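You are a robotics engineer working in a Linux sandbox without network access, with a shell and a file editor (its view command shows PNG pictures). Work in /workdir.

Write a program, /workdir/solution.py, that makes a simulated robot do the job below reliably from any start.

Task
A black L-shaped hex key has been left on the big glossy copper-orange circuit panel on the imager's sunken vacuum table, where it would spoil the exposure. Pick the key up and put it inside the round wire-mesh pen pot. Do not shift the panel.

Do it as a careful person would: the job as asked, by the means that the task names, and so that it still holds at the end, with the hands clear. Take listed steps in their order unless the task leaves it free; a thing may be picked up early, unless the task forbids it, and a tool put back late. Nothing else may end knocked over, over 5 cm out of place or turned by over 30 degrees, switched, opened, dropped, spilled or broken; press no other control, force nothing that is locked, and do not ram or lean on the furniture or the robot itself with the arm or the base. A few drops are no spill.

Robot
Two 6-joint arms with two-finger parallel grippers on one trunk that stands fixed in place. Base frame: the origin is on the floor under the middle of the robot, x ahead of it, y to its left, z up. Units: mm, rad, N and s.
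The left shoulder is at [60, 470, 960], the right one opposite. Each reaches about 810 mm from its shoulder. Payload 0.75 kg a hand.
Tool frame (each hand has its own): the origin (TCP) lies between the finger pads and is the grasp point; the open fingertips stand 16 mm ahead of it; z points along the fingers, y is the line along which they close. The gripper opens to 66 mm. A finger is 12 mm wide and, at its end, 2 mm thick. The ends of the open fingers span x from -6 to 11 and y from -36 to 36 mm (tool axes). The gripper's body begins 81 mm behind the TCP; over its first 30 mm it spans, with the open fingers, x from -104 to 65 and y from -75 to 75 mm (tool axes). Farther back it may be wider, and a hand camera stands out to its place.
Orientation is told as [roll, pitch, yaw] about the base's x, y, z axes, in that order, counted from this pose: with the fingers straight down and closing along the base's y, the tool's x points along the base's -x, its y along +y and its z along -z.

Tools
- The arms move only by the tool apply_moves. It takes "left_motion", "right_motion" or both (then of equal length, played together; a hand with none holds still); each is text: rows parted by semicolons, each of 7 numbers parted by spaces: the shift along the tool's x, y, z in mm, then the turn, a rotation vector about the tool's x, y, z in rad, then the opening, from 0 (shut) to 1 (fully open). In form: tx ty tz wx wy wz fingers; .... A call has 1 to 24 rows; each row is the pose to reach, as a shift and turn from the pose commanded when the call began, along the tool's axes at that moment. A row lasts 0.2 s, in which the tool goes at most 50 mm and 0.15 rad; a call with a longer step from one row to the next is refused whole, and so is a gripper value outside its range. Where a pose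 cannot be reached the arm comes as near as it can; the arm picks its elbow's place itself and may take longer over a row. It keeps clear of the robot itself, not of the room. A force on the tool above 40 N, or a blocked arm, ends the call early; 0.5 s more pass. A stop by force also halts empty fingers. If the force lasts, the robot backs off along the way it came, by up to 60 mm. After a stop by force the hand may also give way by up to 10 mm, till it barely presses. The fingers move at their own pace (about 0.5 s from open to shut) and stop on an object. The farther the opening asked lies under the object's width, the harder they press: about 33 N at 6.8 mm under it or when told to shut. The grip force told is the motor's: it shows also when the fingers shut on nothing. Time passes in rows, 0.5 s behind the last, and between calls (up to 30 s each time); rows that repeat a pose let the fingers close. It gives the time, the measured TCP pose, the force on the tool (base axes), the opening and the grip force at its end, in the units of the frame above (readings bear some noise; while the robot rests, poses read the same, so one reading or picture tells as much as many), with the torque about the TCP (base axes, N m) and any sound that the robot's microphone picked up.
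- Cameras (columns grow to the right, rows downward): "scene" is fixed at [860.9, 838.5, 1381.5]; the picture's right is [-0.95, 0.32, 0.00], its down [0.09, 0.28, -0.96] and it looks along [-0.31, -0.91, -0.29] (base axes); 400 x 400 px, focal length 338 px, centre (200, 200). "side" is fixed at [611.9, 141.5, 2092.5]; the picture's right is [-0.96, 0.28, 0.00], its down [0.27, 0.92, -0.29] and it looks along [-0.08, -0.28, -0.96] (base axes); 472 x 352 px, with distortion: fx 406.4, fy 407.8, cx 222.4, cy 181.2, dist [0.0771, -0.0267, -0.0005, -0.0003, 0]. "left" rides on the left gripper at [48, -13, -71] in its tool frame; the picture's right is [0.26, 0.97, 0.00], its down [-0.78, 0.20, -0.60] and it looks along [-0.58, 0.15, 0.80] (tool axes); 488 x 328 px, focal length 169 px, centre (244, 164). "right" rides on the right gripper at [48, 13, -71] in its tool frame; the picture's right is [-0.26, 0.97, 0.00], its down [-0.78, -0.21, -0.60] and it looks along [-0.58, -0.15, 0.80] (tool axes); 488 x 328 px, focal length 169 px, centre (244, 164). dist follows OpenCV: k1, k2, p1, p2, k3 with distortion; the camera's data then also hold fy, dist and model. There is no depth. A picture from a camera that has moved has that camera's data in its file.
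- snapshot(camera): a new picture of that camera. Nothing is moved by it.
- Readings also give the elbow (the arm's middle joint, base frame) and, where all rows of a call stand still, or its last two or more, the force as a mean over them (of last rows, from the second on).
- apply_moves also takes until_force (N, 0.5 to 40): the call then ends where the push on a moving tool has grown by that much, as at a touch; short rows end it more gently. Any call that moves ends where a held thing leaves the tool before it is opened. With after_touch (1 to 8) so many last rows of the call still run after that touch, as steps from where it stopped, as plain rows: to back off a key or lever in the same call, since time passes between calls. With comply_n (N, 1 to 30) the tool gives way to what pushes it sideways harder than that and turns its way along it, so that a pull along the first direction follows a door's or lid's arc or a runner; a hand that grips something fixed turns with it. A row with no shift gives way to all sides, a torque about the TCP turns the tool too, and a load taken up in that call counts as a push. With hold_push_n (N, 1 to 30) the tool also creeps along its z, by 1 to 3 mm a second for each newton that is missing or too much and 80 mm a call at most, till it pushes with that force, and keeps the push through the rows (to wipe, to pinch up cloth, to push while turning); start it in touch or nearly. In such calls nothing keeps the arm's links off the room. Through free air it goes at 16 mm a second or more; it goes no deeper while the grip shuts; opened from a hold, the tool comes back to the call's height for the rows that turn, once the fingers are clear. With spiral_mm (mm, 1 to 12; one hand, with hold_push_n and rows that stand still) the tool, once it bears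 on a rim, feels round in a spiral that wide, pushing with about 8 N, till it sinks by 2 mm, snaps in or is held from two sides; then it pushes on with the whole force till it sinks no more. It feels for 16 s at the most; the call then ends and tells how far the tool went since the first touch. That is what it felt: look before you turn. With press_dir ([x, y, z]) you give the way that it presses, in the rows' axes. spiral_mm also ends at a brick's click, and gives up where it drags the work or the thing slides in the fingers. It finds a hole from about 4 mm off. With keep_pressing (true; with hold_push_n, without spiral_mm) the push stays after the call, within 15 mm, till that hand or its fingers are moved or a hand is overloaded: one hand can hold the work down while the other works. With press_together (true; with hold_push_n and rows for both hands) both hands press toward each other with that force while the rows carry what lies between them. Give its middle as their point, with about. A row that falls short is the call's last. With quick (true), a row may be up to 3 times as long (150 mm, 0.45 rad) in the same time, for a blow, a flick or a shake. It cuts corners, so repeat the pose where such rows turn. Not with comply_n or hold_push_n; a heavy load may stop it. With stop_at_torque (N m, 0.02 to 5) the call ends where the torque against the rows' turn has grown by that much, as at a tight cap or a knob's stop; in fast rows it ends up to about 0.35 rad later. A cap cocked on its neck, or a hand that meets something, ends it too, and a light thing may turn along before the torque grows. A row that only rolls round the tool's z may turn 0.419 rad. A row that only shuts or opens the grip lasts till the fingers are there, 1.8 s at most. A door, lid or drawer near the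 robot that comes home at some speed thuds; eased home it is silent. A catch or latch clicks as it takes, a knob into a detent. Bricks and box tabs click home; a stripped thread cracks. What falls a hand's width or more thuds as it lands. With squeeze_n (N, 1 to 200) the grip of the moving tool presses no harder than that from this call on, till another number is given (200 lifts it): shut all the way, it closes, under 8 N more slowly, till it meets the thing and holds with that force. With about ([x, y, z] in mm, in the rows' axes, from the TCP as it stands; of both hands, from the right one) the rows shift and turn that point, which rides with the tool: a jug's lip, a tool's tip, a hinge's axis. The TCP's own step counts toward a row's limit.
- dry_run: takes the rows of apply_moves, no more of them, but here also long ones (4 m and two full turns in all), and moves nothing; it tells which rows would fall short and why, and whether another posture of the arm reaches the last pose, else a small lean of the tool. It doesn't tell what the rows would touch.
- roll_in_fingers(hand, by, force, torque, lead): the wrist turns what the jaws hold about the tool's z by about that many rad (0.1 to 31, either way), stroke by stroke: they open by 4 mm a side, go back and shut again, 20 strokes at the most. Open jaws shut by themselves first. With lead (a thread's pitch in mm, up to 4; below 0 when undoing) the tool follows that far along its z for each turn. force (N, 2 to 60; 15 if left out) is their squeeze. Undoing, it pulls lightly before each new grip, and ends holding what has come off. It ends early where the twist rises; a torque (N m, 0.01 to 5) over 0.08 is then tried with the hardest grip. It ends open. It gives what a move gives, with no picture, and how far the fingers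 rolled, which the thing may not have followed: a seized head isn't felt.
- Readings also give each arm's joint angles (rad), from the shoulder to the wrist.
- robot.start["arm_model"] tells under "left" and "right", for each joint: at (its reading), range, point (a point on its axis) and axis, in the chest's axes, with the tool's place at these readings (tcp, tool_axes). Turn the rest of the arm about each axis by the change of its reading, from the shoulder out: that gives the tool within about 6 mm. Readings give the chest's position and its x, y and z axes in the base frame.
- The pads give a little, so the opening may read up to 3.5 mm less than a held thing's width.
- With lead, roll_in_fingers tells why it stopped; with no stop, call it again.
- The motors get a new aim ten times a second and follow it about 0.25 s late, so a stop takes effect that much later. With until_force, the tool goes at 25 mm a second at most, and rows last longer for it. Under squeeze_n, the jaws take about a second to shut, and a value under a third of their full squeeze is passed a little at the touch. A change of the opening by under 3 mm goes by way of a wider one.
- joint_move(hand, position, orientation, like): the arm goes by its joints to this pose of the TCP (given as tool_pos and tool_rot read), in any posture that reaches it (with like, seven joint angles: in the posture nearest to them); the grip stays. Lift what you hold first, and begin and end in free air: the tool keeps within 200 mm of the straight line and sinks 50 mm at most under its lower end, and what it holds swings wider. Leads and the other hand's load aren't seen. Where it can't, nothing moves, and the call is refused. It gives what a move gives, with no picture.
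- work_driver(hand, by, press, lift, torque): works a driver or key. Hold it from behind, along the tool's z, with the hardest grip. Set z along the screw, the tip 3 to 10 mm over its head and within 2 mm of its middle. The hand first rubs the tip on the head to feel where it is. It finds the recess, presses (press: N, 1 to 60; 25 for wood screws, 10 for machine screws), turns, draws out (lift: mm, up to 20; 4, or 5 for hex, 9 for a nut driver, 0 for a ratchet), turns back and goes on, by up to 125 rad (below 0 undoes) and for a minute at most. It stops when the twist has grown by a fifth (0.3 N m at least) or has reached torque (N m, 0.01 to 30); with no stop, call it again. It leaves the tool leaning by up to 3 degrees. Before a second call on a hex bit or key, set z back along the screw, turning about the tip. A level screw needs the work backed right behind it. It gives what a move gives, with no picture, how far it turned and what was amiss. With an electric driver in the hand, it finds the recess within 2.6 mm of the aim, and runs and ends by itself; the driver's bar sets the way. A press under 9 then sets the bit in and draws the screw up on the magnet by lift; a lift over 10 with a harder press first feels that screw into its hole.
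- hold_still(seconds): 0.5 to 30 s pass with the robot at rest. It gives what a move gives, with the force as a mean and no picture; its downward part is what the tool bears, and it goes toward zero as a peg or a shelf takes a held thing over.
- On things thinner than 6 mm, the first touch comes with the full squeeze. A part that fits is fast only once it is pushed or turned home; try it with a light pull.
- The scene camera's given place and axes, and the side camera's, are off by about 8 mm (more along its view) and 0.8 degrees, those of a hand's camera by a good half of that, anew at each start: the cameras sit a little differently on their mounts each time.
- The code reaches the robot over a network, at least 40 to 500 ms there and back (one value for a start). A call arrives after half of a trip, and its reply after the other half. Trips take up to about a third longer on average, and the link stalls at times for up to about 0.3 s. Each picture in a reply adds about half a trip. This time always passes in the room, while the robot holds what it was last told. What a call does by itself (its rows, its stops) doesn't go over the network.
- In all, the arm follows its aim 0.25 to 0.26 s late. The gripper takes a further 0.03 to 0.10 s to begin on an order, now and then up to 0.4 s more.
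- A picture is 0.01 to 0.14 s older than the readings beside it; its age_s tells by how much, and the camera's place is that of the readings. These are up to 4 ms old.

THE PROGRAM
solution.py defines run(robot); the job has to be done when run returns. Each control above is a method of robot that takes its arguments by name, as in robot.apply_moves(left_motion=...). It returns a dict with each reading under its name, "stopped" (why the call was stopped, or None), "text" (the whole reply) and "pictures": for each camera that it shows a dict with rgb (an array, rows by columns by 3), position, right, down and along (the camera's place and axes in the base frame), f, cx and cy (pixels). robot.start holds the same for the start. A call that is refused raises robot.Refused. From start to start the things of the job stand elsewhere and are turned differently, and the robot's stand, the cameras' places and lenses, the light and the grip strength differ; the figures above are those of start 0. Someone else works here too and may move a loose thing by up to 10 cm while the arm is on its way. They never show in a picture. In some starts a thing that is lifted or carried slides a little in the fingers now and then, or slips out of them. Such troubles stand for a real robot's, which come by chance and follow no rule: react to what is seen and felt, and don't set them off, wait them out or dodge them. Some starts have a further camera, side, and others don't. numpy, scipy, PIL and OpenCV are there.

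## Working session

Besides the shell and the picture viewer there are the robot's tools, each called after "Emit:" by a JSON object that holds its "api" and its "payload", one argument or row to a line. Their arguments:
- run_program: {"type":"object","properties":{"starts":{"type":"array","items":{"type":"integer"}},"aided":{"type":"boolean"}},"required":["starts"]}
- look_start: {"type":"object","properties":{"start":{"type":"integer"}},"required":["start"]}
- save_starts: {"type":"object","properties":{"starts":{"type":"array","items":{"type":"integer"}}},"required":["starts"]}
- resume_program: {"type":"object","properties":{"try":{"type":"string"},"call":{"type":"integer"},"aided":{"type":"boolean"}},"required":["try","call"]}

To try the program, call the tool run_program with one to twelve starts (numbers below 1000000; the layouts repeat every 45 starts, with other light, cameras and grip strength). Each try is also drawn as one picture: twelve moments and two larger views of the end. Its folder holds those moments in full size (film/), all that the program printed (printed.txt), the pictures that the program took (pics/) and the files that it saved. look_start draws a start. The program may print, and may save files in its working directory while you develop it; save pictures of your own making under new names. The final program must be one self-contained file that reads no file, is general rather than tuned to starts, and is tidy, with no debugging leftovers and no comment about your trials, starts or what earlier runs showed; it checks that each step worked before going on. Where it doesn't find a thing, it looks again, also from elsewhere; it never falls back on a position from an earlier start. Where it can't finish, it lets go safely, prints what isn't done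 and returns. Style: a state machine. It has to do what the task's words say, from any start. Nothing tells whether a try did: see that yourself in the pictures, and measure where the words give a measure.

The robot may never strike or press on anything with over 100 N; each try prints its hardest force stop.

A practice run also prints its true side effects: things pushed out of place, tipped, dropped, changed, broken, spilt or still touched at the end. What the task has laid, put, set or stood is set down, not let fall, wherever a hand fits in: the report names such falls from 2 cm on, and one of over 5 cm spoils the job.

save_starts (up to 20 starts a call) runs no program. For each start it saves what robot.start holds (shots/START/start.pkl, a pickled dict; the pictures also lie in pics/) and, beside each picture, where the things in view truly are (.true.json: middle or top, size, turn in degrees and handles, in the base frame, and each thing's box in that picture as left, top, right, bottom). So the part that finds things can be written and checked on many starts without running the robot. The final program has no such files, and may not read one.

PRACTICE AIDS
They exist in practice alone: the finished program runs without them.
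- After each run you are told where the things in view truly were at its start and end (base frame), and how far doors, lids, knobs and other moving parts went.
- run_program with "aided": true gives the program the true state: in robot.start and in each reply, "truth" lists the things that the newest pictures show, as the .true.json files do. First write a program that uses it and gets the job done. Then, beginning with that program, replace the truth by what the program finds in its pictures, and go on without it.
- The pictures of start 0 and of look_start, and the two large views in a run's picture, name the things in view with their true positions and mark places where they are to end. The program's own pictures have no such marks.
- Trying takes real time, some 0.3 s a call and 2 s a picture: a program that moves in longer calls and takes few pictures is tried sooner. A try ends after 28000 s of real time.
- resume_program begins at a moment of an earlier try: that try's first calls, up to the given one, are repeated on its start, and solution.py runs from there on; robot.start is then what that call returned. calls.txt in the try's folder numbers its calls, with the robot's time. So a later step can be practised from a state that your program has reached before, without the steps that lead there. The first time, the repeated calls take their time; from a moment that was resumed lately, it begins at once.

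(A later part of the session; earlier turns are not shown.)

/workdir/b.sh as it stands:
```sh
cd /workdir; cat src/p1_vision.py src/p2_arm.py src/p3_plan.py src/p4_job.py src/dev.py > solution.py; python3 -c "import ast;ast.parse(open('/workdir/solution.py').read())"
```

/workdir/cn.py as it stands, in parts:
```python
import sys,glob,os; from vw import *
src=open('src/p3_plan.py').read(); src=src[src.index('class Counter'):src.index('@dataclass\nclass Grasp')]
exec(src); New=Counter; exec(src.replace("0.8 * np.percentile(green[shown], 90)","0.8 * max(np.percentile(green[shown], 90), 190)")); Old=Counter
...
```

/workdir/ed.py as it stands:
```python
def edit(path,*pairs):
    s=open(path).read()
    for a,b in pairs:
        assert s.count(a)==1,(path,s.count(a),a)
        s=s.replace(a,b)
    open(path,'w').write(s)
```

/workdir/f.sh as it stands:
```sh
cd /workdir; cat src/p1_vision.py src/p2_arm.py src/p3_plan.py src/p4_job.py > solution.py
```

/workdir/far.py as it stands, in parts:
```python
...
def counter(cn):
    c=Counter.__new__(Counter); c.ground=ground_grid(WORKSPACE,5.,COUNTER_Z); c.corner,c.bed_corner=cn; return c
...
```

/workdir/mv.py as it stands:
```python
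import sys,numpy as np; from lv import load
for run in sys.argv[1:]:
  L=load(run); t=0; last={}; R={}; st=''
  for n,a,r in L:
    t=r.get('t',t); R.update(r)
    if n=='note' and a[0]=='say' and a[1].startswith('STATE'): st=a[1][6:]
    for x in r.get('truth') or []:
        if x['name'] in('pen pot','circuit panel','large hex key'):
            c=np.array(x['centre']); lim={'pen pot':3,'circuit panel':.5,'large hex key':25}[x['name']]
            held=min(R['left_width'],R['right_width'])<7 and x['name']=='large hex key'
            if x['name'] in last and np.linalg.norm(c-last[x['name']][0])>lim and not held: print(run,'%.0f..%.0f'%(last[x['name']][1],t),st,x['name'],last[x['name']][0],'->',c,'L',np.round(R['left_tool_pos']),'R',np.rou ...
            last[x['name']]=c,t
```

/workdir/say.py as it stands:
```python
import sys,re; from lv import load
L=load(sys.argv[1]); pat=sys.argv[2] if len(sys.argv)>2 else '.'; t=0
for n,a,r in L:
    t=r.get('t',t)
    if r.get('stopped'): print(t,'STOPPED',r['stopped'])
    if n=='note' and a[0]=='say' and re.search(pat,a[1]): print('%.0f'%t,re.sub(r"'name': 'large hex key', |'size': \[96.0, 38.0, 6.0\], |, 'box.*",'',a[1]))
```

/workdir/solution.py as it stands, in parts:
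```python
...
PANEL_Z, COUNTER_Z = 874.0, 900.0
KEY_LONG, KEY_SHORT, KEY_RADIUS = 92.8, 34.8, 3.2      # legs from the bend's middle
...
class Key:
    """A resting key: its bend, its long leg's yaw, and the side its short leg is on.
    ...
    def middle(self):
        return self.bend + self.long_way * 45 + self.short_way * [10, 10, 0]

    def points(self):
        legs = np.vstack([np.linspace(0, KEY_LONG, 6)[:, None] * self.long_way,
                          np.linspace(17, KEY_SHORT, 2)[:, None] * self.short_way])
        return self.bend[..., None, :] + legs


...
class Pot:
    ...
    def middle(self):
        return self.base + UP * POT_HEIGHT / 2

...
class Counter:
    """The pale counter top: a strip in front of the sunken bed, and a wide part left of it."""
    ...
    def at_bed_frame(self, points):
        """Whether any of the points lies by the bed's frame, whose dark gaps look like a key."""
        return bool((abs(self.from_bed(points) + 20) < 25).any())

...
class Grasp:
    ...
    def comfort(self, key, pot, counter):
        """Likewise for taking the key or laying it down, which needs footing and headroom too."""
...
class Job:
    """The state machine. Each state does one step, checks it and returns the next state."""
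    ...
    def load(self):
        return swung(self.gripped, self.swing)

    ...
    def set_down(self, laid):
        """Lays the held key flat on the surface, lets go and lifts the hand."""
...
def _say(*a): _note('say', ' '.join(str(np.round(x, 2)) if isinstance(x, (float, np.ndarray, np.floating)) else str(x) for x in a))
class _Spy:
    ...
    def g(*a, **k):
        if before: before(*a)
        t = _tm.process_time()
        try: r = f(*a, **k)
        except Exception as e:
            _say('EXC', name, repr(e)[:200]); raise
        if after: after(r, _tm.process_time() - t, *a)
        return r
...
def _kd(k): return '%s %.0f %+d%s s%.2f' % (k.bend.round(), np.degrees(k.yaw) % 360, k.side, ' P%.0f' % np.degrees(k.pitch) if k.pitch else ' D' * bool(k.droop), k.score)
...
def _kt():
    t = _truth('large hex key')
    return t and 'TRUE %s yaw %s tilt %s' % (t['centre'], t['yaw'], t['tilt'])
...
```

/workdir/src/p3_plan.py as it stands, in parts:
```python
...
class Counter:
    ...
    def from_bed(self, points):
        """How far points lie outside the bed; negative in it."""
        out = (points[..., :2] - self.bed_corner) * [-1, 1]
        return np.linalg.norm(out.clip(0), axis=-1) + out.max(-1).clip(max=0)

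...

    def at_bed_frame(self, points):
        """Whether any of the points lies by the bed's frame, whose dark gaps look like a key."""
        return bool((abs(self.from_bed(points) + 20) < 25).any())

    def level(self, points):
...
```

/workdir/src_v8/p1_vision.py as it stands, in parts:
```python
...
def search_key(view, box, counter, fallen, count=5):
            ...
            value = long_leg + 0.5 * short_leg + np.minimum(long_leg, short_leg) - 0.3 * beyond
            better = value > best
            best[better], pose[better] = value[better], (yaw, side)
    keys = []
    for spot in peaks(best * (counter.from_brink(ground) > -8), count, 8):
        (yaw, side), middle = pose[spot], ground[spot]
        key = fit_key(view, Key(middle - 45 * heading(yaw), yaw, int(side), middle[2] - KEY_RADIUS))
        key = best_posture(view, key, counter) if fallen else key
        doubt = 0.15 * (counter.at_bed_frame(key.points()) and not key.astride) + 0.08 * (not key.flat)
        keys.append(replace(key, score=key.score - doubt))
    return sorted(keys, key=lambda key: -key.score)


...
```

View /workdir/v/a.png

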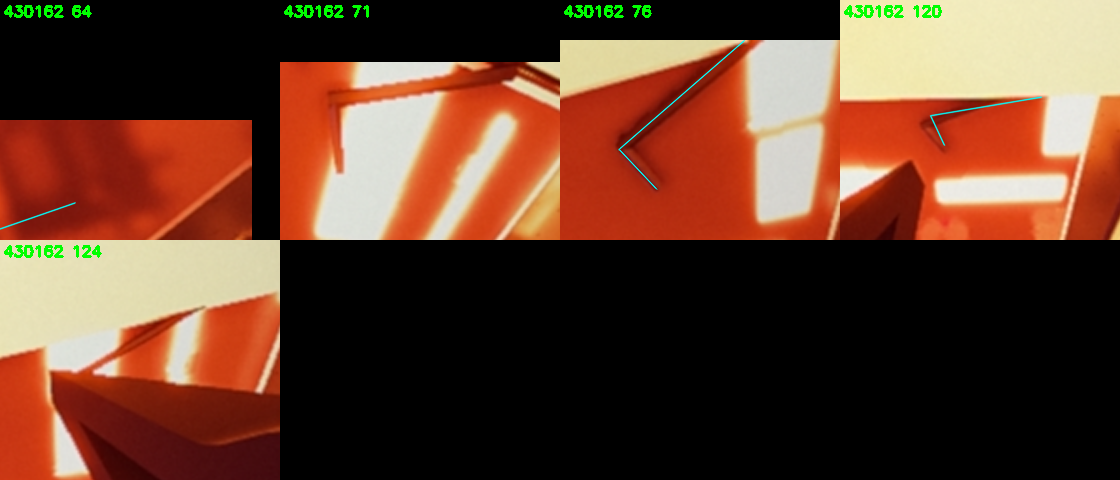

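```bash
cd /workdir && cat > fr.py <<'E'
from cy import *
import re
rows=[]
for p in sorted(glob.glob('runs/02[5-9]*/log.pkl')+glob.glob('runs/03*/log.pkl')):
    run=p.split('/')[1]
    if 'at_bed_frame' not in open('runs/%s/solution.py'%run).read(): continue
    L=load(run); cn=[a[1:] for n,a,r in L if n=='note' and a[0]=='corners']
    if not cn: continue
    c=Counter.__new__(Counter); c.corner,c.bed_corner=cn[0]; tr=None; t=0
    for n,a,r in L:
        t=r.get('t',t)
        for x in r.get('truth') or []:
            if x['name']=='large hex key': tr=np.array(x['centre'])
        if n=='note' and a[0]=='say' and a[1].startswith('search_key') and tr is not None:
            for m in re.finditer(r'\[ *([-\d.]+) +([-\d.]+) +([-\d.]+)\] (\d+) ([-+]\d)( P-?\d+| D)? s(-?[\d.]+)',a[1]):
                k=Key(np.array([float(m[i]) for i in(1,2,3)]),np.radians(int(m[4])),int(m[5]))
                if c.at_bed_frame(k.points()) and not m[6] and k.side:
                    P=k.points(); side=(abs(P[:,1]-c.bed_corner[1]+20)<45).any() or (P[:,1]<c.bed_corner[1]-540).any()
                    rows.append((run,t,'near' in a[1],np.hypot(*(k.middle-tr)[:2]),abs((int(m[4])+45)%90-45),float(m[7])+.15,side,k.middle.round(),c.bed_corner))
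pickle.dump(rows,open('fr.pkl','wb'))
for name,sel in (('side frames',True),('front wall only',False)):
  print(name)
  F=[r for r in rows if r[3]>60 and r[2] and r[6]==sel]
  for lo,hi in((0,3),(3,6),(6,9),(9,12),(12,16),(16,22),(22,46)):
    s=np.sort([r[5] for r in F if lo<=r[4]<hi])[::-1]; print('  ',lo,hi,len(s),' '.join('%.2f'%v for v in s[:8]))
print('true')
for r in rows:
    if r[3]<22: print(r[0],'%.0f'%r[1],r[2],'%.0f'%r[3],r[4],'%.2f'%r[5],r[6],r[7],r[8])
E
OMP_NUM_THREADS=1 timeout 560 python3 fr.py
```

```text
side frames
   0 3 207 0.57 0.54 0.52 0.51 0.50 0.49 0.48 0.48
   3 6 459 0.57 0.56 0.55 0.55 0.55 0.54 0.53 0.52
   6 9 140 0.50 0.49 0.46 0.45 0.45 0.44 0.43 0.43
   9 12 31 0.31 0.21 0.21 0.19 0.15 0.15 0.15 0.14
   12 16 16 0.24 0.23 0.22 0.20 0.17 0.13 0.11 0.04
   16 22 11 0.24 0.19 0.18 0.13 0.12 0.06 0.05 0.05
   22 46 12 0.20 0.13 0.13 0.10 0.09 0.07 0.07 0.06
front wall only
   0 3 98 0.56 0.54 0.52 0.52 0.51 0.51 0.51 0.50
   3 6 157 0.59 0.56 0.50 0.50 0.50 0.49 0.48 0.48
   6 9 28 0.40 0.40 0.40 0.39 0.38 0.35 0.34 0.33
   9 12 10 0.38 0.29 0.27 0.23 0.22 0.21 0.19 0.16
   12 16 13 0.26 0.21 0.19 0.18 0.18 0.16 0.12 0.12
   16 22 10 0.33 0.30 0.30 0.20 0.18 0.17 0.16 0.04
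   22 46 19 0.30 0.27 0.27 0.22 0.20 0.20 0.19 0.17
true
025_start49 72 True 5 19 0.65 False [ 532. -140.  877.] [467.5  92.5]
025_start49 77 True 7 19 0.67 False [ 531. -138.  875.] [467.5  92.5]
025_start52 76 True 3 11 0.67 False [ 572. -118.  874.] [517.5  97.5]
025_start52 81 True 4 12 0.67 False [ 571. -116.  875.] [517.5  97.5]
025_start52 106 True 6 10 0.52 False [ 570. -120.  872.] [517.5  97.5]
025_start60 76 True 1 8 0.46 False [ 515. -144.  876.] [467.5  47.5]
025_start60 76 False 9 10 0.28 False [ 507. -150.  877.] [467.5  47.5]
025_start60 92 True 4 10 0.59 False [ 510. -143.  877.] [467.5  47.5]
025_start60 97 True 3 10 0.57 False [ 511. -144.  873.] [467.5  47.5]
025_start60 117 True 5 6 0.42 False [ 515. -140.  874.] [467.5  47.5]
025_start60 122 True 2 9 0.50 False [ 513. -143.  877.] [467.5  47.5]
025_start60 152 True 4 12 0.58 False [ 510. -143.  880.] [467.5  47.5]
025_start60 175 True 7 8 0.38 False [ 509. -141.  875.] [467.5  47.5]
025_start60 196 True 5 9 0.46 False [ 508. -149.  877.] [467.5  47.5]
025_start60 202 True 2 8 0.52 False [ 513. -148.  876.] [467.5  47.5]
025_start60 218 True 5 13 0.65 False [ 508. -151.  877.] [467.5  47.5]
025_start60 224 True 3 9 0.56 False [ 510. -149.  874.] [467.5  47.5]
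025_start60 229 True 5 8 0.63 False [ 509. -148.  878.] [467.5  47.5]
025_start60 254 True 6 7 0.34 False [ 509. -145.  872.] [467.5  47.5]
025_start60 254 True 18 10 0.19 False [ 501. -163.  874.] [467.5  47.5]
031_start60 90 True 4 12 0.67 False [522. -85. 875.] [467.5  47.5]
031_start60 95 True 4 13 0.57 False [520. -89. 874.] [467.5  47.5]
031_start60 108 True 6 13 0.52 False [519. -86. 880.] [467.5  47.5]
031_start60 108 True 12 2 0.10 False [534. -95. 886.] [467.5  47.5]
035_start38 119 True 9 7 0.10 False [ 369. -184.  878.] [367.5  47.5]
035_start38 127 True 7 18 0.45 False [ 375. -172.  876.] [367.5  47.5]
035_start38 181 True 15 25 0.46 False [ 382. -165.  873.] [367.5  47.5]
035_start38 181 True 9 19 0.13 False [ 371. -186.  897.] [367.5  47.5]
035_start38 189 True 6 9 0.55 False [ 380. -183.  873.] [367.5  47.5]
035_start455590 66 True 4 2 0.52 False [ 565. -227.  874.] [517.5  52.5]
035_start455590 72 True 7 2 0.60 False [ 562. -228.  881.] [517.5  52.5]
035_start455590 76 True 4 2 0.54 False [ 565. -227.  875.] [517.5  52.5]
035_start455590 96 True 7 1 0.53 False [ 562. -228.  869.] [517.5  52.5]
035_start529368 78 True 3 15 0.59 False [ 461. -131.  876.] [412.5  92.5]
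035_start529368 84 True 4 16 0.60 False [ 460. -130.  874.] [412.5  92.5]
035_start529368 108 True 7 15 0.40 False [ 458. -134.  871.] [412.5  92.5]
035_start529368 108 True 19 15 0.29 False [ 453. -114.  871.] [412.5  92.5]
035_start702219 93 True 11 40 -0.12 False [503. -57. 880.] [417.5 197.5]
036_start46 141 True 17 25 0.36 False [ 375. -158.  876.] [367.5  42.5]
036_start46 148 True 4 24 0.43 False [ 361. -152.  892.] [367.5  42.5]
036_start46 162 True 18 24 0.34 False [ 379. -153.  877.] [367.5  42.5]
036_start46 191 True 4 19 0.38 False [ 363. -152.  897.] [367.5  42.5]
036_start46 198 True 2 18 0.34 False [ 363. -149.  876.] [367.5  42.5]
036_start52 101 True 0 26 0.64 False [557. -57. 868.] [517.5 102.5]
036_start52 107 True 8 26 0.60 False [549. -60. 878.] [517.5 102.5]
036_start52 119 True 6 27 0.61 False [552. -60. 875.] [517.5 102.5]
036_start52 168 True 15 9 0.53 False [555. -57. 875.] [517.5 102.5]
036_start52 168 True 16 12 0.25 False [576. -80. 879.] [517.5 102.5]
036_start52 173 True 9 6 0.62 False [575. -69. 877.] [517.5 102.5]
036_start52 188 True 10 10 0.35 False [575. -63. 866.] [517.5 102.5]
036_start59 111 True 12 24 0.75 False [ 491. -246.  875.] [467.5  42.5]
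036_start59 122 True 4 2 0.34 False [ 480. -237.  876.] [467.5  42.5]
036_start59 122 True 6 28 0.33 False [ 484. -246.  875.] [467.5  42.5]
036_start67 158 True 15 5 0.26 False [ 412. -143.  905.] [417.5 102.5]
036_start67 198 True 13 3 0.15 False [ 420. -166.  904.] [417.5 102.5]
036_start77 105 True 11 19 0.71 False [ 504. -164.  879.] [462.5  42.5]
036_start77 111 True 6 18 0.64 False [ 507. -158.  876.] [462.5  42.5]
037_start123 99 True 14 26 -0.03 False [ 428. -154.  877.] [412.5  87.5]
037_start128 118 True 13 36 0.43 False [ 365. -155.  908.] [367.5  47.5]
037_start128 120 True 14 35 0.41 False [ 365. -156.  908.] [367.5  47.5]
037_start128 136 True 21 31 0.48 False [ 371. -164.  889.] [367.5  47.5]
037_start128 136 True 22 29 0.33 False [ 388. -155.  870.] [367.5  47.5]
037_start128 154 True 5 5 0.76 False [ 397. -192.  877.] [367.5  47.5]
037_start128 170 True 12 2 0.53 False [ 382. -193.  876.] [367.5  47.5]
037_start128 170 True 2 1 0.33 False [ 392. -191.  875.] [367.5  47.5]
037_start128 172 True 12 2 0.52 False [ 382. -193.  875.] [367.5  47.5]
037_start128 172 True 4 1 0.43 False [ 394. -193.  878.] [367.5  47.5]
037_start128 183 True 15 1 0.47 False [ 401. -177.  872.] [367.5  47.5]
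037_start67 81 True 4 20 0.66 False [ 453. -131.  876.] [417.5 102.5]
037_start67 87 True 6 22 0.55 False [ 452. -127.  872.] [417.5 102.5]
037_start67 191 True 12 41 0.22 False [408. -79. 900.] [417.5 102.5]
037_start80 67 True 8 13 0.53 False [ 421. -105.  871.] [367.5  52.5]
037_start80 77 True 3 10 0.76 False [ 426. -106.  874.] [367.5  52.5]
037_start80 122 True 2 14 0.53 False [ 428. -111.  874.] [367.5  52.5]
037_start80 129 True 4 15 0.52 False [ 426. -111.  872.] [367.5  52.5]
037_start80 129 False 18 13 0.57 False [ 428. -129.  877.] [367.5  52.5]
037_start80 142 True 8 13 0.50 False [ 423. -115.  877.] [367.5  52.5]
037_start80 198 True 4 13 0.70 False [ 428. -114.  875.] [367.5  52.5]
037_start86 82 True 4 4 0.73 False [517. -95. 876.] [462.5  47.5]
037_start86 87 True 7 5 0.56 False [514. -97. 877.] [462.5  47.5]
037_start86 134 True 8 9 0.64 False [ 500. -111.  877.] [462.5  47.5]
037_start86 139 True 6 10 0.56 False [ 502. -110.  877.] [462.5  47.5]
037_start91 107 True 11 16 0.45 False [ 386. -173.  869.] [367.5  47.5]
037_start91 132 True 8 21 0.47 False [ 384. -172.  868.] [367.5  47.5]
037_start91 201 True 11 11 0.50 False [ 386. -173.  874.] [367.5  47.5]
037_start91 201 True 21 1 0.29 False [ 377. -188.  906.] [367.5  47.5]
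037_start99 196 True 16 32 0.70 False [ 495. -263.  880.] [462.5  42.5]
037_start99 226 True 2 25 0.16 False [ 484. -279.  880.] [462.5  42.5]
039_start430162 71 True 2 23 0.50 False [ 554. -122.  874.] [517.5  92.5]
039_start430162 76 True 8 24 0.55 False [ 550. -127.  879.] [517.5  92.5]
039_start430162 76 False 11 11 0.10 False [ 547. -114.  878.] [517.5  92.5]
039_start430162 120 True 10 10 0.40 False [ 548. -115.  880.] [517.5  92.5]
039_start430162 124 True 7 23 0.09 False [ 549. -121.  877.] [517.5  92.5]
```

```bash
cd /workdir && python3 - <<'E'
s=open('fr.py').read()
s=s.replace("        if n=='note' and a[0]=='say' and a[1].startswith('search_key')","        if n=='note' and a[0]=='view': cam=a[2]\n        if n=='note' and a[0]=='say' and a[1].startswith('search_key')")
s=s.replace("k.middle.round(),c.bed_corner))","k.middle.round(),c.bed_corner,k,cam))")
s=s[:s.index("for name,sel")]
open('fr.py','w').write(s)
E
OMP_NUM_THREADS=1 timeout 560 python3 fr.py; cat > fr2.py <<'E'
from cy import *
rows=[r for r in pickle.load(open('fr.pkl','rb')) if r[2]]
def sight(r):
    k,cam=r[9],r[10]; P=k.points()[[0,5,7]]; ray=cam-P; Q=P+ray*((900-P[:,2])/ray[:,2])[:,None]; d=Q[:,0]-r[8][0]; e=P[:,0]-r[8][0]
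    return d,e
print('false, front wall only')
for r in sorted(rows,key=lambda r:-r[5]):
    if r[3]>60 and not r[6] and r[5]>0.40: d,e=sight(r); print(r[0][4:],'%.0f'%r[1],'%.2f'%r[5],'ask',r[4],r[7]-[*r[8],0],'sight',d.round(),'plan',e.round())
print('true')
for r in rows:
    if r[3]<12 and r[5]>.4 and r[4]<11: d,e=sight(r); print(r[0][4:],'%.0f'%r[1],'%.2f'%r[5],'ask',r[4],'sight',d.round(),'plan',e.round())
E
OMP_NUM_THREADS=1 python3 fr2.py
```

```text
false, front wall only
start67 81 0.59 ask 3 [  45.5 -168.5  880. ] sight [ 0. 84. -2.] plan [ 2. 94. -0.]
start49 72 0.56 ask 3 [  50.5 -165.5  879. ] sight [ 4. 88.  3.] plan [ 6. 99.  5.]
start52 47 0.56 ask 2 [  51.5 -127.5  875. ] sight [ 3. 86.  2.] plan [ 6. 99.  5.]
start38 189 0.54 ask 2 [  58.5 -139.5  883. ] sight [ 5. 91.  4.] plan [ 14. 106.  12.]
start157 47 0.52 ask 1 [  56.5 -165.5  880. ] sight [ 9. 94.  9.] plan [ 12. 104.  11.]
start455590 66 0.52 ask 2 [  51.5 -148.5  879. ] sight [ 4. 87.  3.] plan [ 6. 99.  5.]
start52 76 0.51 ask 1 [  48.5 -128.5  880. ] sight [ 1. 85.  2.] plan [ 4. 96.  4.]
start34 96 0.51 ask 2 [  49.5 -137.5  876. ] sight [ 2. 84.  1.] plan [ 4. 97.  3.]
start430162 134 0.51 ask 0 [  12.5 -141.5  877. ] sight [ 4.  4. 35.] plan [ 2.  2. 37.]
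start49 47 0.50 ask 4 [  48.5 -146.5  880. ] sight [ 2. 86.  0.] plan [ 4. 97.  2.]
start52 76 0.50 ask 4 [  16.5 -112.5  882. ] sight [ 7.  1. 39.] plan [10.  3. 44.]
start55 51 0.50 ask 5 [ 47.5 -86.5 879. ] sight [ 4. 87.  2.] plan [ 4. 96.  0.]
start52 47 0.50 ask 2 [  16.5 -117.5  882. ] sight [ 6.  3. 38.] plan [ 8.  5. 43.]
start128 50 0.50 ask 0 [  45.5 -121.5  879. ] sight [-1. 83. -1.] plan [ 0. 93.  0.]
start101 62 0.49 ask 3 [  17.5 -121.5  877. ] sight [ 7.  3. 38.] plan [10.  5. 44.]
start52 50 0.48 ask 3 [  50.5 -123.5  876. ] sight [ 3. 87.  2.] plan [ 6. 99.  5.]
start926785 58 0.48 ask 4 [  11.5 -111.5  873. ] sight [-1.  5. 30.] plan [-2.  5. 33.]
start107 144 0.47 ask 2 [  48.5 -110.5  862. ] sight [ 4.  2. 33.] plan [40. 37. 75.]
start112 58 0.47 ask 4 [  51.5 -163.5  875. ] sight [ 5. 87.  2.] plan [  8. 100.   5.]
start56 50 0.46 ask 4 [  15.5 -125.5  879. ] sight [ 7.  1. 38.] plan [ 8.  2. 43.]
start59 101 0.46 ask 4 [  59.5 -146.5  874. ] sight [12. 94. 10.] plan [ 16. 108.  13.]
start101 40 0.46 ask 3 [  17.5 -118.5  877. ] sight [ 7.  3. 38.] plan [10.  5. 44.]
start318842 56 0.46 ask 3 [  11.5 -199.5  886. ] sight [ 1.  5. 33.] plan [-0.  4. 34.]
start83 44 0.46 ask 5 [  57.5 -132.5  875. ] sight [11. 94.  8.] plan [ 14. 106.  10.]
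start128 118 0.46 ask 0 [  60.5 -139.5  874. ] sight [ 1. 78.  1.] plan [ 16. 108.  16.]
start67 81 0.46 ask 4 [  12.5 -114.5  879. ] sight [ 4. -2. 35.] plan [ 6. -1. 40.]
start67 197 0.46 ask 2 [  12.5 -331.5  879. ] sight [ 0.  3. 32.] plan [ 0.  4. 35.]
start80 170 0.46 ask 2 [  12.5 -112.5  879. ] sight [ 4.  1. 35.] plan [ 4.  1. 39.]
start91 168 0.46 ask 4 [  11.5 -132.5  875. ] sight [ 6.  1. 37.] plan [ 4. -2. 39.]
start719246 49 0.46 ask 5 [  53.5 -172.5  875. ] sight [ 7. 89.  4.] plan [ 10. 102.   6.]
start51 58 0.45 ask 3 [  55.5 -152.5  879. ] sight [ 9. 93.  7.] plan [ 12. 104.  10.]
start96 57 0.45 ask 5 [  12.5 -225.5  901. ] sight [-2.  6. 33.] plan [-2.  7. 33.]
start52 52 0.45 ask 3 [  13.5 -122.5  883. ] sight [ 7.  3. 39.] plan [ 6.  1. 40.]
start67 174 0.45 ask 3 [   3.5 -317.5  882. ] sight [  6.  10. -26.] plan [ 12.  16. -23.]
start123 49 0.45 ask 5 [  59.5 -147.5  881. ] sight [13. 98. 11.] plan [ 16. 108.  12.]
start128 172 0.45 ask 1 [  13.5 -148.5  875. ] sight [26. 27. 52.] plan [ 2.  4. 37.]
start926785 58 0.45 ask 3 [  10.5 -180.5  875. ] sight [-1.  4. 30.] plan [-2.  3. 33.]
start55 51 0.44 ask 4 [  11.5 -122.5  879. ] sight [-0.  6. 31.] plan [-2.  5. 33.]
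start67 71 0.44 ask 4 [  12.5 -112.5  879. ] sight [ 4. -2. 35.] plan [ 6. -1. 40.]
start455590 76 0.44 ask 0 [  16.5 -172.5  869. ] sight [ 0.  0. 31.] plan [ 6.  6. 41.]
start67 53 0.44 ask 5 [  11.5 -111.5  878. ] sight [ 4. -3. 35.] plan [ 6. -3. 40.]
start128 113 0.44 ask 1 [  58.5 -139.5  877. ] sight [ 2. 84.  2.] plan [ 14. 106.  13.]
start60 202 0.43 ask 4 [  19.5 -284.5  881. ] sight [ 9.  3. 40.] plan [12.  6. 47.]
start114 151 0.43 ask 4 [  22.5 -111.5  882. ] sight [13.  7. 45.] plan [16.  9. 50.]
start59 111 0.43 ask 1 [  58.5 -151.5  878. ] sight [ 5. 88.  5.] plan [ 14. 106.  14.]
start67 198 0.43 ask 1 [   6.5 -325.5  871. ] sight [ -1.   0. -23.] plan [ 16.  17. -19.]
start67 215 0.43 ask 3 [  18.5 -267.5  897. ] sight [ 6. 10. 40.] plan [ 6. 11. 41.]
start99 44 0.43 ask 5 [  55.5 -105.5  876. ] sight [ 7. 90.  9.] plan [ 10. 102.  13.]
start56 56 0.42 ask 5 [  16.5 -213.5  878. ] sight [ 6. 13. 38.] plan [ 2. 11. 37.]
start99 48 0.42 ask 5 [  55.5 -101.5  872. ] sight [ 6. 88.  9.] plan [ 10. 102.  13.]
start101 62 0.42 ask 4 [  50.5 -156.5  879. ] sight [ 3. 87.  5.] plan [ 4. 97.  7.]
start112 64 0.42 ask 4 [  52.5 -164.5  877. ] sight [ 6. 90.  4.] plan [  8. 101.   6.]
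start145023 50 0.42 ask 3 [  49.5 -136.5  879. ] sight [ 3. 87.  5.] plan [ 4. 97.  6.]
start145023 78 0.42 ask 3 [  46.5 -157.5  882. ] sight [ 1. 86. -0.] plan [ 2. 95.  1.]
start276514 48 0.42 ask 4 [  47.5 -122.5  877. ] sight [-1. 82.  1.] plan [ 2. 94.  4.]
start430162 52 0.42 ask 3 [  12.5 -145.5  873. ] sight [ 4.  8. 34.] plan [ 0.  5. 35.]
start57 51 0.41 ask 3 [  51.5 -129.5  875. ] sight [ 5. 88.  4.] plan [  8. 100.   6.]
start67 71 0.41 ask 3 [  48.5 -167.5  880. ] sight [ 3. 87.  1.] plan [ 4. 97.  3.]
start529368 50 0.41 ask 1 [  56.5 -130.5  877. ] sight [10. 93. 10.] plan [ 12. 104.  12.]
start67 54 0.41 ask 5 [  11.5 -112.5  880. ] sight [ 4. -3. 36.] plan [ 6. -3. 40.]
start430162 114 0.41 ask 3 [  -5.5 -459.5  875. ] sight [  4.  -1. -27.] plan [  6.   2. -28.]
true
start52 106 0.52 ask 10 sight [30. 21. 50.] plan [50. 34. 85.]
start60 76 0.46 ask 8 sight [35. 24. 66.] plan [44. 31. 78.]
start60 92 0.59 ask 10 sight [26. 12. 57.] plan [40. 24. 75.]
start60 97 0.57 ask 10 sight [34. 19. 64.] plan [42. 25. 76.]
start60 117 0.42 ask 6 sight [31. 23. 62.] plan [42. 33. 77.]
start60 122 0.50 ask 9 sight [33. 19. 64.] plan [42. 28. 77.]
start60 196 0.46 ask 9 sight [26. 13. 57.] plan [38. 23. 72.]
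start60 202 0.52 ask 8 sight [34. 22. 65.] plan [42. 29. 76.]
start60 224 0.56 ask 9 sight [31. 18. 62.] plan [40. 25. 74.]
start60 229 0.63 ask 8 sight [24. 12. 55.] plan [38. 25. 72.]
start38 189 0.55 ask 9 sight [ 40. -41.  36.] plan [ 58. -33.  53.]
start455590 66 0.52 ask 2 sight [32. 29. 63.] plan [40. 36. 74.]
start455590 72 0.60 ask 2 sight [29. 26. 61.] plan [36. 33. 71.]
start455590 76 0.54 ask 2 sight [31. 28. 62.] plan [40. 36. 74.]
start455590 96 0.53 ask 1 sight [14. 13. 33.] plan [36. 34. 70.]
start52 173 0.62 ask 6 sight [39. 30. 70.] plan [52. 43. 87.]
start128 154 0.76 ask 5 sight [28. 21. -3.] plan [44. 35.  9.]
start128 170 0.53 ask 2 sight [25. 28. 52.] plan [ 2.  6. 37.]
start128 172 0.52 ask 2 sight [26. 28. 52.] plan [ 2.  6. 37.]
start128 172 0.43 ask 1 sight [51. 50. 24.] plan [38. 36.  3.]
start80 77 0.76 ask 10 sight [50. 36. 80.] plan [56. 40. 91.]
start86 82 0.73 ask 4 sight [41. 36. 72.] plan [48. 41. 82.]
start86 87 0.56 ask 5 sight [40. 33. 71.] plan [46. 37. 80.]
start86 134 0.64 ask 9 sight [22.  9. 53.] plan [34. 20. 69.]
start86 139 0.56 ask 10 sight [31. 17. 62.] plan [38. 21. 72.]
```

```bash
cd /workdir && cat > fr2.py <<'E'
from cy import *
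rows=[r for r in pickle.load(open('fr.pkl','rb')) if r[2]]
def rule(r,W,S):
    inside=(r[9].points()[[0,5,7],:2]-r[8])*[1,-1]
    near=(inside<[W,S])
    return (near[0]&(near[1]|near[2])).any()
for W,S in((20,45),(24,45),(24,60),(28,60)):
    F=sorted([r for r in rows if r[3]>60 and not rule(r,W,S)],key=lambda r:-r[5]); T=[r for r in rows if r[3]<12 and r[5]>.4]
    print(W,S,'true doubted',sum(rule(r,W,S) for r in T),len(T),'false free',' '.join('%.2f'%r[5] for r in F[:12]))
for r in F[:8]: print(r[0],r[1],r[5],((r[9].points()[[0,5,7],:2]-r[8])*[1,-1]).round().tolist(),r[9].bend[2])
E
OMP_NUM_THREADS=1 python3 fr2.py
```

```text
20 45 true doubted 2 56 false free 0.47 0.41 0.41 0.39 0.37 0.36 0.36 0.33 0.33 0.33 0.32 0.32
24 45 true doubted 2 56 false free 0.47 0.41 0.39 0.37 0.33 0.33 0.33 0.32 0.32 0.31 0.31 0.30
24 60 true doubted 2 56 false free 0.47 0.39 0.37 0.33 0.33 0.33 0.32 0.32 0.30 0.30 0.30 0.30
28 60 true doubted 2 56 false free 0.47 0.39 0.37 0.33 0.33 0.32 0.32 0.30 0.30 0.30 0.30 0.28
028_start107 144.0 0.47 [[40.0, 66.0], [37.0, 158.0], [75.0, 67.0]] 862.0
026_start55 121.1 0.39 [[44.0, 126.0], [136.0, 132.0], [46.0, 91.0]] 878.0
037_start99 268.3 0.37 [[28.0, 282.0], [20.0, 190.0], [-6.0, 286.0]] 873.0
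035_start702219 92.9 0.32999999999999996 [[42.0, 432.0], [76.0, 346.0], [75.0, 445.0]] 880.0
037_start123 171.2 0.32999999999999996 [[38.0, 146.0], [37.0, 238.0], [73.0, 146.0]] 871.0
035_start38 203.6 0.32 [[36.0, 68.0], [128.0, 62.0], [33.0, 34.0]] 880.0
035_start38 267.9 0.32 [[198.0, 68.0], [290.0, 63.0], [196.0, 33.0]] 876.0
025_start65 130.3 0.3 [[56.0, 180.0], [124.0, 243.0], [33.0, 205.0]] 872.0
```

```bash
cd /workdir && cat > e_.py <<'E'
from ed import edit
edit('src/p3_plan.py',
('''    def at_bed_frame(self, points):
        """Whether any of the points lies by the bed's frame, whose dark gaps look like a key."""
        return bool((abs(self.from_bed(points) + 20) < 25).any())
''','''    def at_bed_frame(self, key):
        """Whether a leg of the key runs along the bed's frame, whose dark gaps look like one."""
        inside = (key.points()[[0, 5, 7], :2] - self.bed_corner) * [1, -1]
        bend, *ends = (inside < [24, 60]) & (inside > -12).all(1, keepdims=True)
        return bool((bend & ends).any())
'''))
edit('src/p1_vision.py',("counter.at_bed_frame(key.points())","counter.at_bed_frame(key)"))
E
python3 e_.py; cat > fr2.py <<'E'
from cy import *
rows=[r for r in pickle.load(open('fr.pkl','rb')) if r[2]]
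def rule(r):
    c=Counter.__new__(Counter); c.bed_corner=r[8]; return c.at_bed_frame(r[9])
F=sorted([r for r in rows if r[3]>60 and not rule(r)],key=lambda r:-r[5]); T=[r for r in rows if r[3]<12 and r[5]>.4]
print('true doubted',sum(rule(r) for r in T),len(T),'false free',' '.join('%.2f'%r[5] for r in F[:12]))
for r in F[:10]: print(r[0],r[1],'%.2f'%r[5],((r[9].points()[[0,5,7],:2]-r[8])*[1,-1]).round().tolist(),r[9].bend[2])
E
OMP_NUM_THREADS=1 python3 fr2.py
```

```text
true doubted 2 56 false free 0.47 0.39 0.39 0.37 0.33 0.33 0.33 0.32 0.32 0.30 0.30 0.30
028_start107 144.0 0.47 [[40.0, 66.0], [37.0, 158.0], [75.0, 67.0]] 862.0
026_start55 121.1 0.39 [[44.0, 126.0], [136.0, 132.0], [46.0, 91.0]] 878.0
037_start123 171.2 0.39 [[-60.0, 310.0], [33.0, 320.0], [-56.0, 276.0]] 908.0
037_start99 268.3 0.37 [[28.0, 282.0], [20.0, 190.0], [-6.0, 286.0]] 873.0
035_start702219 92.9 0.33 [[42.0, 432.0], [76.0, 346.0], [75.0, 445.0]] 880.0
036_start83 215.6 0.33 [[24.0, 66.0], [15.0, 158.0], [59.0, 69.0]] 882.0
037_start123 171.2 0.33 [[38.0, 146.0], [37.0, 238.0], [73.0, 146.0]] 871.0
035_start38 203.6 0.32 [[36.0, 68.0], [128.0, 62.0], [33.0, 34.0]] 880.0
035_start38 267.9 0.32 [[198.0, 68.0], [290.0, 63.0], [196.0, 33.0]] 876.0
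025_start65 130.3 0.30 [[56.0, 180.0], [124.0, 243.0], [33.0, 205.0]] 872.0
```

```bash
cd /workdir && cat mkres.py; head -40 runs/038_start430162/calls.txt | cut -c1-100
```

```text
import sys,pickle; from lv import *
run,call,state=sys.argv[1],int(sys.argv[2]),sys.argv[3]
L=load(run); i=0; S=dict(arms={},pot=None)
for n,a,r in L:
    if n=='note':
        if a[0]=='view': S['arms'][a[1]]=(a[7],a[6])
        if a[0]=='pot' and (S['pot'] is None or a[2]>S['pot'][1]): S['pot']=a[1:]
        if a[0]=='key': S['key']=a[1:]
        if a[0]=='corners': S['corners']=a[1:]
        if a[0]=='load': S['load']=a[1]
    if n in('apply_moves','snapshot'):
        i+=1
        if i>call: break
if len(sys.argv)>4: S['key']=(np.array(eval(sys.argv[4]),float),0.,1)
s=dict(L[0][2]); s.pop('truth',None)
exec(open('src/p1_vision.py').read()); S['yaw']=room_yaw(View(s['pictures']['scene']))
s['pictures']={h:{k:v for k,v in p.items() if k!='rgb'} for h,p in s['pictures'].items()}
src=''.join(open('src/%s.py'%n).read() for n in('p1_vision','p2_arm','p3_plan','p4_job','dev'))
src+='''
BLOB=%r
_init=Job.__init__
def __init__(job,robot):
    start,S=_pk.loads(bytes.fromhex(BLOB))
    start['pictures']={h:dict(p,rgb=np.zeros((328,488,3),np.uint8)) for h,p in start['pictures'].items()}
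    robot.start=start; _LOG[0]=('start',{},start); _init(job,robot); job.yaw=S['yaw']; r=robot.hold_still(seconds=0.5)
    for arm in job.arms:
        arm.reading=r; arm.aim_tcp,arm.aim_axes=arm.read_pose(); arm.opening=min(arm.width/66,1)*(arm.width>6)
        if arm.name in S['arms']: arm.tilt,arm.mount=S['arms'][arm.name]
        arm.calibrate_mount=lambda p:None
    c=job.counter=Counter.__new__(Counter); c.ground=ground_grid(WORKSPACE,5.,COUNTER_Z); c.corner,c.bed_corner=S['corners']
    job.pot=Pot(*S['pot']); job.key=Key(*S['key'][:3]); job.lead=job.key.middle
    if %r=='sight_pot':
        job.arms[0].holding=True; job.grasp=upright_grasps(job.arms[0])[0]; job.gripped=S['load']
    job.survey=lambda:getattr(job,%r)
Job.__init__=__init__
'''%(pickle.dumps((s,S)).hex(),state,state)
open('solution.py','w').write(src)
1 2.6 s apply_moves
2 5.1 s apply_moves
3 5.2 s snapshot
4 6.9 s apply_moves
5 7.0 s snapshot
6 9.8 s apply_moves
7 12.2 s apply_moves
8 12.3 s snapshot
9 14.2 s apply_moves
10 14.3 s snapshot
11 14.5 s snapshot
12 14.8 s snapshot
13 22.4 s apply_moves
14 25.3 s apply_moves
15 26.4 s apply_moves
16 26.5 s snapshot
17 28.1 s apply_moves
18 29.9 s apply_moves
19 30.8 s apply_moves
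20 30.9 s snapshot
21 32.2 s apply_moves
22 35.2 s apply_moves
23 36.2 s apply_moves
24 36.3 s snapshot
25 37.0 s snapshot
26 37.1 s snapshot
27 51.9 s apply_moves
28 55.3 s apply_moves
29 58.2 s apply_moves
30 59.2 s apply_moves
31 59.3 s snapshot
32 61.2 s apply_moves
33 63.2 s apply_moves
34 64.2 s apply_moves
35 64.4 s snapshot
36 67.3 s apply_moves
37 70.8 s apply_moves
38 72.8 s apply_moves
39 72.9 s snapshot
40 74.7 s apply_moves
```

```bash
cd /workdir && awk '$2>122 && $2<140' runs/038_start430162/calls.txt; bash b.sh
```

```text
86 122.9 s apply_moves
87 123.0 s snapshot
88 125.0 s apply_moves
89 128.1 s apply_moves
90 131.1 s apply_moves
91 132.1 s apply_moves
92 132.3 s snapshot
93 133.8 s apply_moves
94 137.0 s apply_moves
95 138.8 s apply_moves
96 138.9 s snapshot
```

Emit:
{"api": "run_program", "payload": {
  "starts": [430162],
  "aided": true
}}

```text
start 430162: the program ran to its end; ended at 190 s after 132 calls; force stops 0; side effects: none; picture: runs/040_start430162/film.png
truly, at the start (base frame, mm): large hex key middle [647.0, -118.0, 878.0], turned -90.0 degrees; pen pot middle [631.0, 131.0, 950.0], turned 138.0 degrees; circuit panel middle [791.0, -248.0, 874.0], turned -90.0 degrees
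truly, at the end (base frame, mm): large hex key middle [646.0, 121.0, 953.0], turned -90.0 degrees; pen pot middle [630.0, 130.0, 950.0], turned 138.0 degrees; circuit panel middle [791.0, -248.0, 874.0], turned -90.0 degrees; cordless mouse middle [498.0, -720.0, 920.0], turned -96.0 degrees; vacuum switch middle [400.0, -670.0, 801.0], turned to 0.0 degrees (shut 0.0, open 90.0); hard mouse mat middle [506.0, -747.0, 901.0], turned -89.0 degrees
truly, parts that move: vacuum switch turns from 0 (shut) to 90 (open) degrees: 0 at the start, 0 to 0 on the way, 0 at the end; panel cleaner switch turns from 0 (shut) to 60 (open) degrees: 0 at the start, 0 to 0 on the way, 0 at the end; vacuum table slides from 0 (shut) to 760 (open) mm: 0 at the start, 0 to 0 on the way, -0 at the end
The hex key stands in the pen pot.
```

```bash
cd /workdir && python3 summ2.py '040*'; python3 mv.py 040_start430162; python3 mkres.py 038_start430162 92 choose_grasp && python3 -c "import ast;ast.parse(open('/workdir/solution.py').read())"
```

```text
040_start430162 190s FIND_P@14 P0.70 FIND_K@26 |r S22 1 43 0 c1.0 .68 .69 .70 T[1.4,0.4,4.9] .52 L[0.7,0.5,0.2] T[-0.1,0.8,-0.3] .78 FIND_P@114 P0.60 |l L77 -1 45 0 c1.0 .91 .86 .86 T[0.7,-1.8,3.2] .64 P0.44 rim0.88 T[1.6,0.3,3.4] P0.43 area231 {'pen': [-1.0, -1.0, 0.0]}
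```

Emit:
{"api": "resume_program", "payload": {
  "try": "038_start430162",
  "call": 92,
  "aided": true
}}

```text
start 430162: the program ran to its end; ended at 206 s after 53 calls; force stops 0; side effects: none; picture: runs/041_start430162/film.png
truly, at the start (base frame, mm): large hex key middle [647.0, -118.0, 878.0], turned -90.0 degrees; pen pot middle [631.0, 131.0, 950.0], turned 138.0 degrees; circuit panel middle [791.0, -248.0, 874.0], turned -90.0 degrees
truly, at the end (base frame, mm): large hex key middle [715.0, 132.0, 948.0], turned -21.0 degrees; pen pot middle [728.0, 138.0, 949.0], turned 157.0 degrees; circuit panel middle [791.0, -248.0, 874.0], turned -90.0 degrees; cordless mouse middle [498.0, -720.0, 920.0], turned -96.0 degrees; vacuum switch middle [400.0, -670.0, 801.0], turned to 0.0 degrees (shut 0.0, open 90.0); hard mouse mat middle [506.0, -747.0, 901.0], turned -89.0 degrees
truly, parts that move: vacuum switch turns from 0 (shut) to 90 (open) degrees: 0 at the start, 0 to 0 on the way, 0 at the end; vacuum table slides from 0 (shut) to 760 (open) mm: 0 at the start, 0 to 0 on the way, 0 at the end
The hex key stands in the pen pot.
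```

```bash
cd /workdir && python3 say.py 041_start430162 'insertion|touched|fit_pot|key_in|EXC|swing' | cut -c1-200; cat > src/wall.py <<'E'

_lay = Job.lay_down
_lg = lifting_grasps
def lifting_grasps(arms, key):
    G = _lg(arms, key)
    if getattr(lifting_grasps, 'done', False): return G
    return [g for g in G if g.on_long_leg and g.place == 32 and g.lean < 0.5] + [g for g in G if g.lean < 0.4] if any(g.comfort(key, _J[0].pot, _J[0].counter) > 0.3 for g in G if g.lean < 0.4) else G
_J = []
_ini = Job.__init__
def __init__(job, robot): _ini(job, robot); _J.append(job)
Job.__init__ = __init__
def lay_down(job):
    if getattr(job, '_dropped', False): return _lay(job)
    job._dropped = lifting_grasps.done = True
    arm, old = job.holder, job.key; rng = np.random.default_rng(int(abs(job.key.bend[0] * 1000 + job.key.bend[1] * 77)))
    for n in range(6000):
        k = Key(np.array([0, old.bend[1] + rng.uniform(-40, 20), PANEL_Z + KEY_RADIUS]), np.pi / 2 + rng.uniform(-0.45, 0.45), job.key.side, PANEL_Z)
        k.bend[0] = job.counter.bed_corner[0] + rng.uniform(7, 14 + n / 100) - k.points()[:, 0].min()
        if job.grasp.comfort(k, job.pot, job.counter) > 0.1: break
    _say('PLACING', _kd(k), n, job.counter.bed_corner)
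    job.set_down(k)
    job.key, job.lead = old, k.middle + [80, 0, 0]
    _say('DROPPED', _kt())
    return job.find_key
Job.lay_down = lay_down
E
bash b.sh && cat src/wall.py >> solution.py
```

```text
156 touched [-0.7 -0.8  2.7] F [-8.4, 6.2, -0.5]
160 insertion 0.3s 0.0 None
160 insertion 0.2s 15.0 ('leans', [65, 57], 'room', 12.0)
172 insertion 0.2s 0.0 None
172 insertion 0.2s 15.0 ('leans', [65, 57], 'room', 12.0)
178 swing 0.0 TRUE [709.0, 147.0, 1121.0] yaw -10.0 tilt 109
184 fit_pot [729. 126. 896.] s0.47 rim 0.47 TRUE [725.0, 131.0, 1008.0] yaw 8.0 tilt 100
191 touched [ 0.3 -1.1 -0.1] F [-24.0, 10.9, -6.6]
198 key_in_pot 235 TRUE [715.0, 132.0, 948.0] yaw -21.0 tilt 117
```

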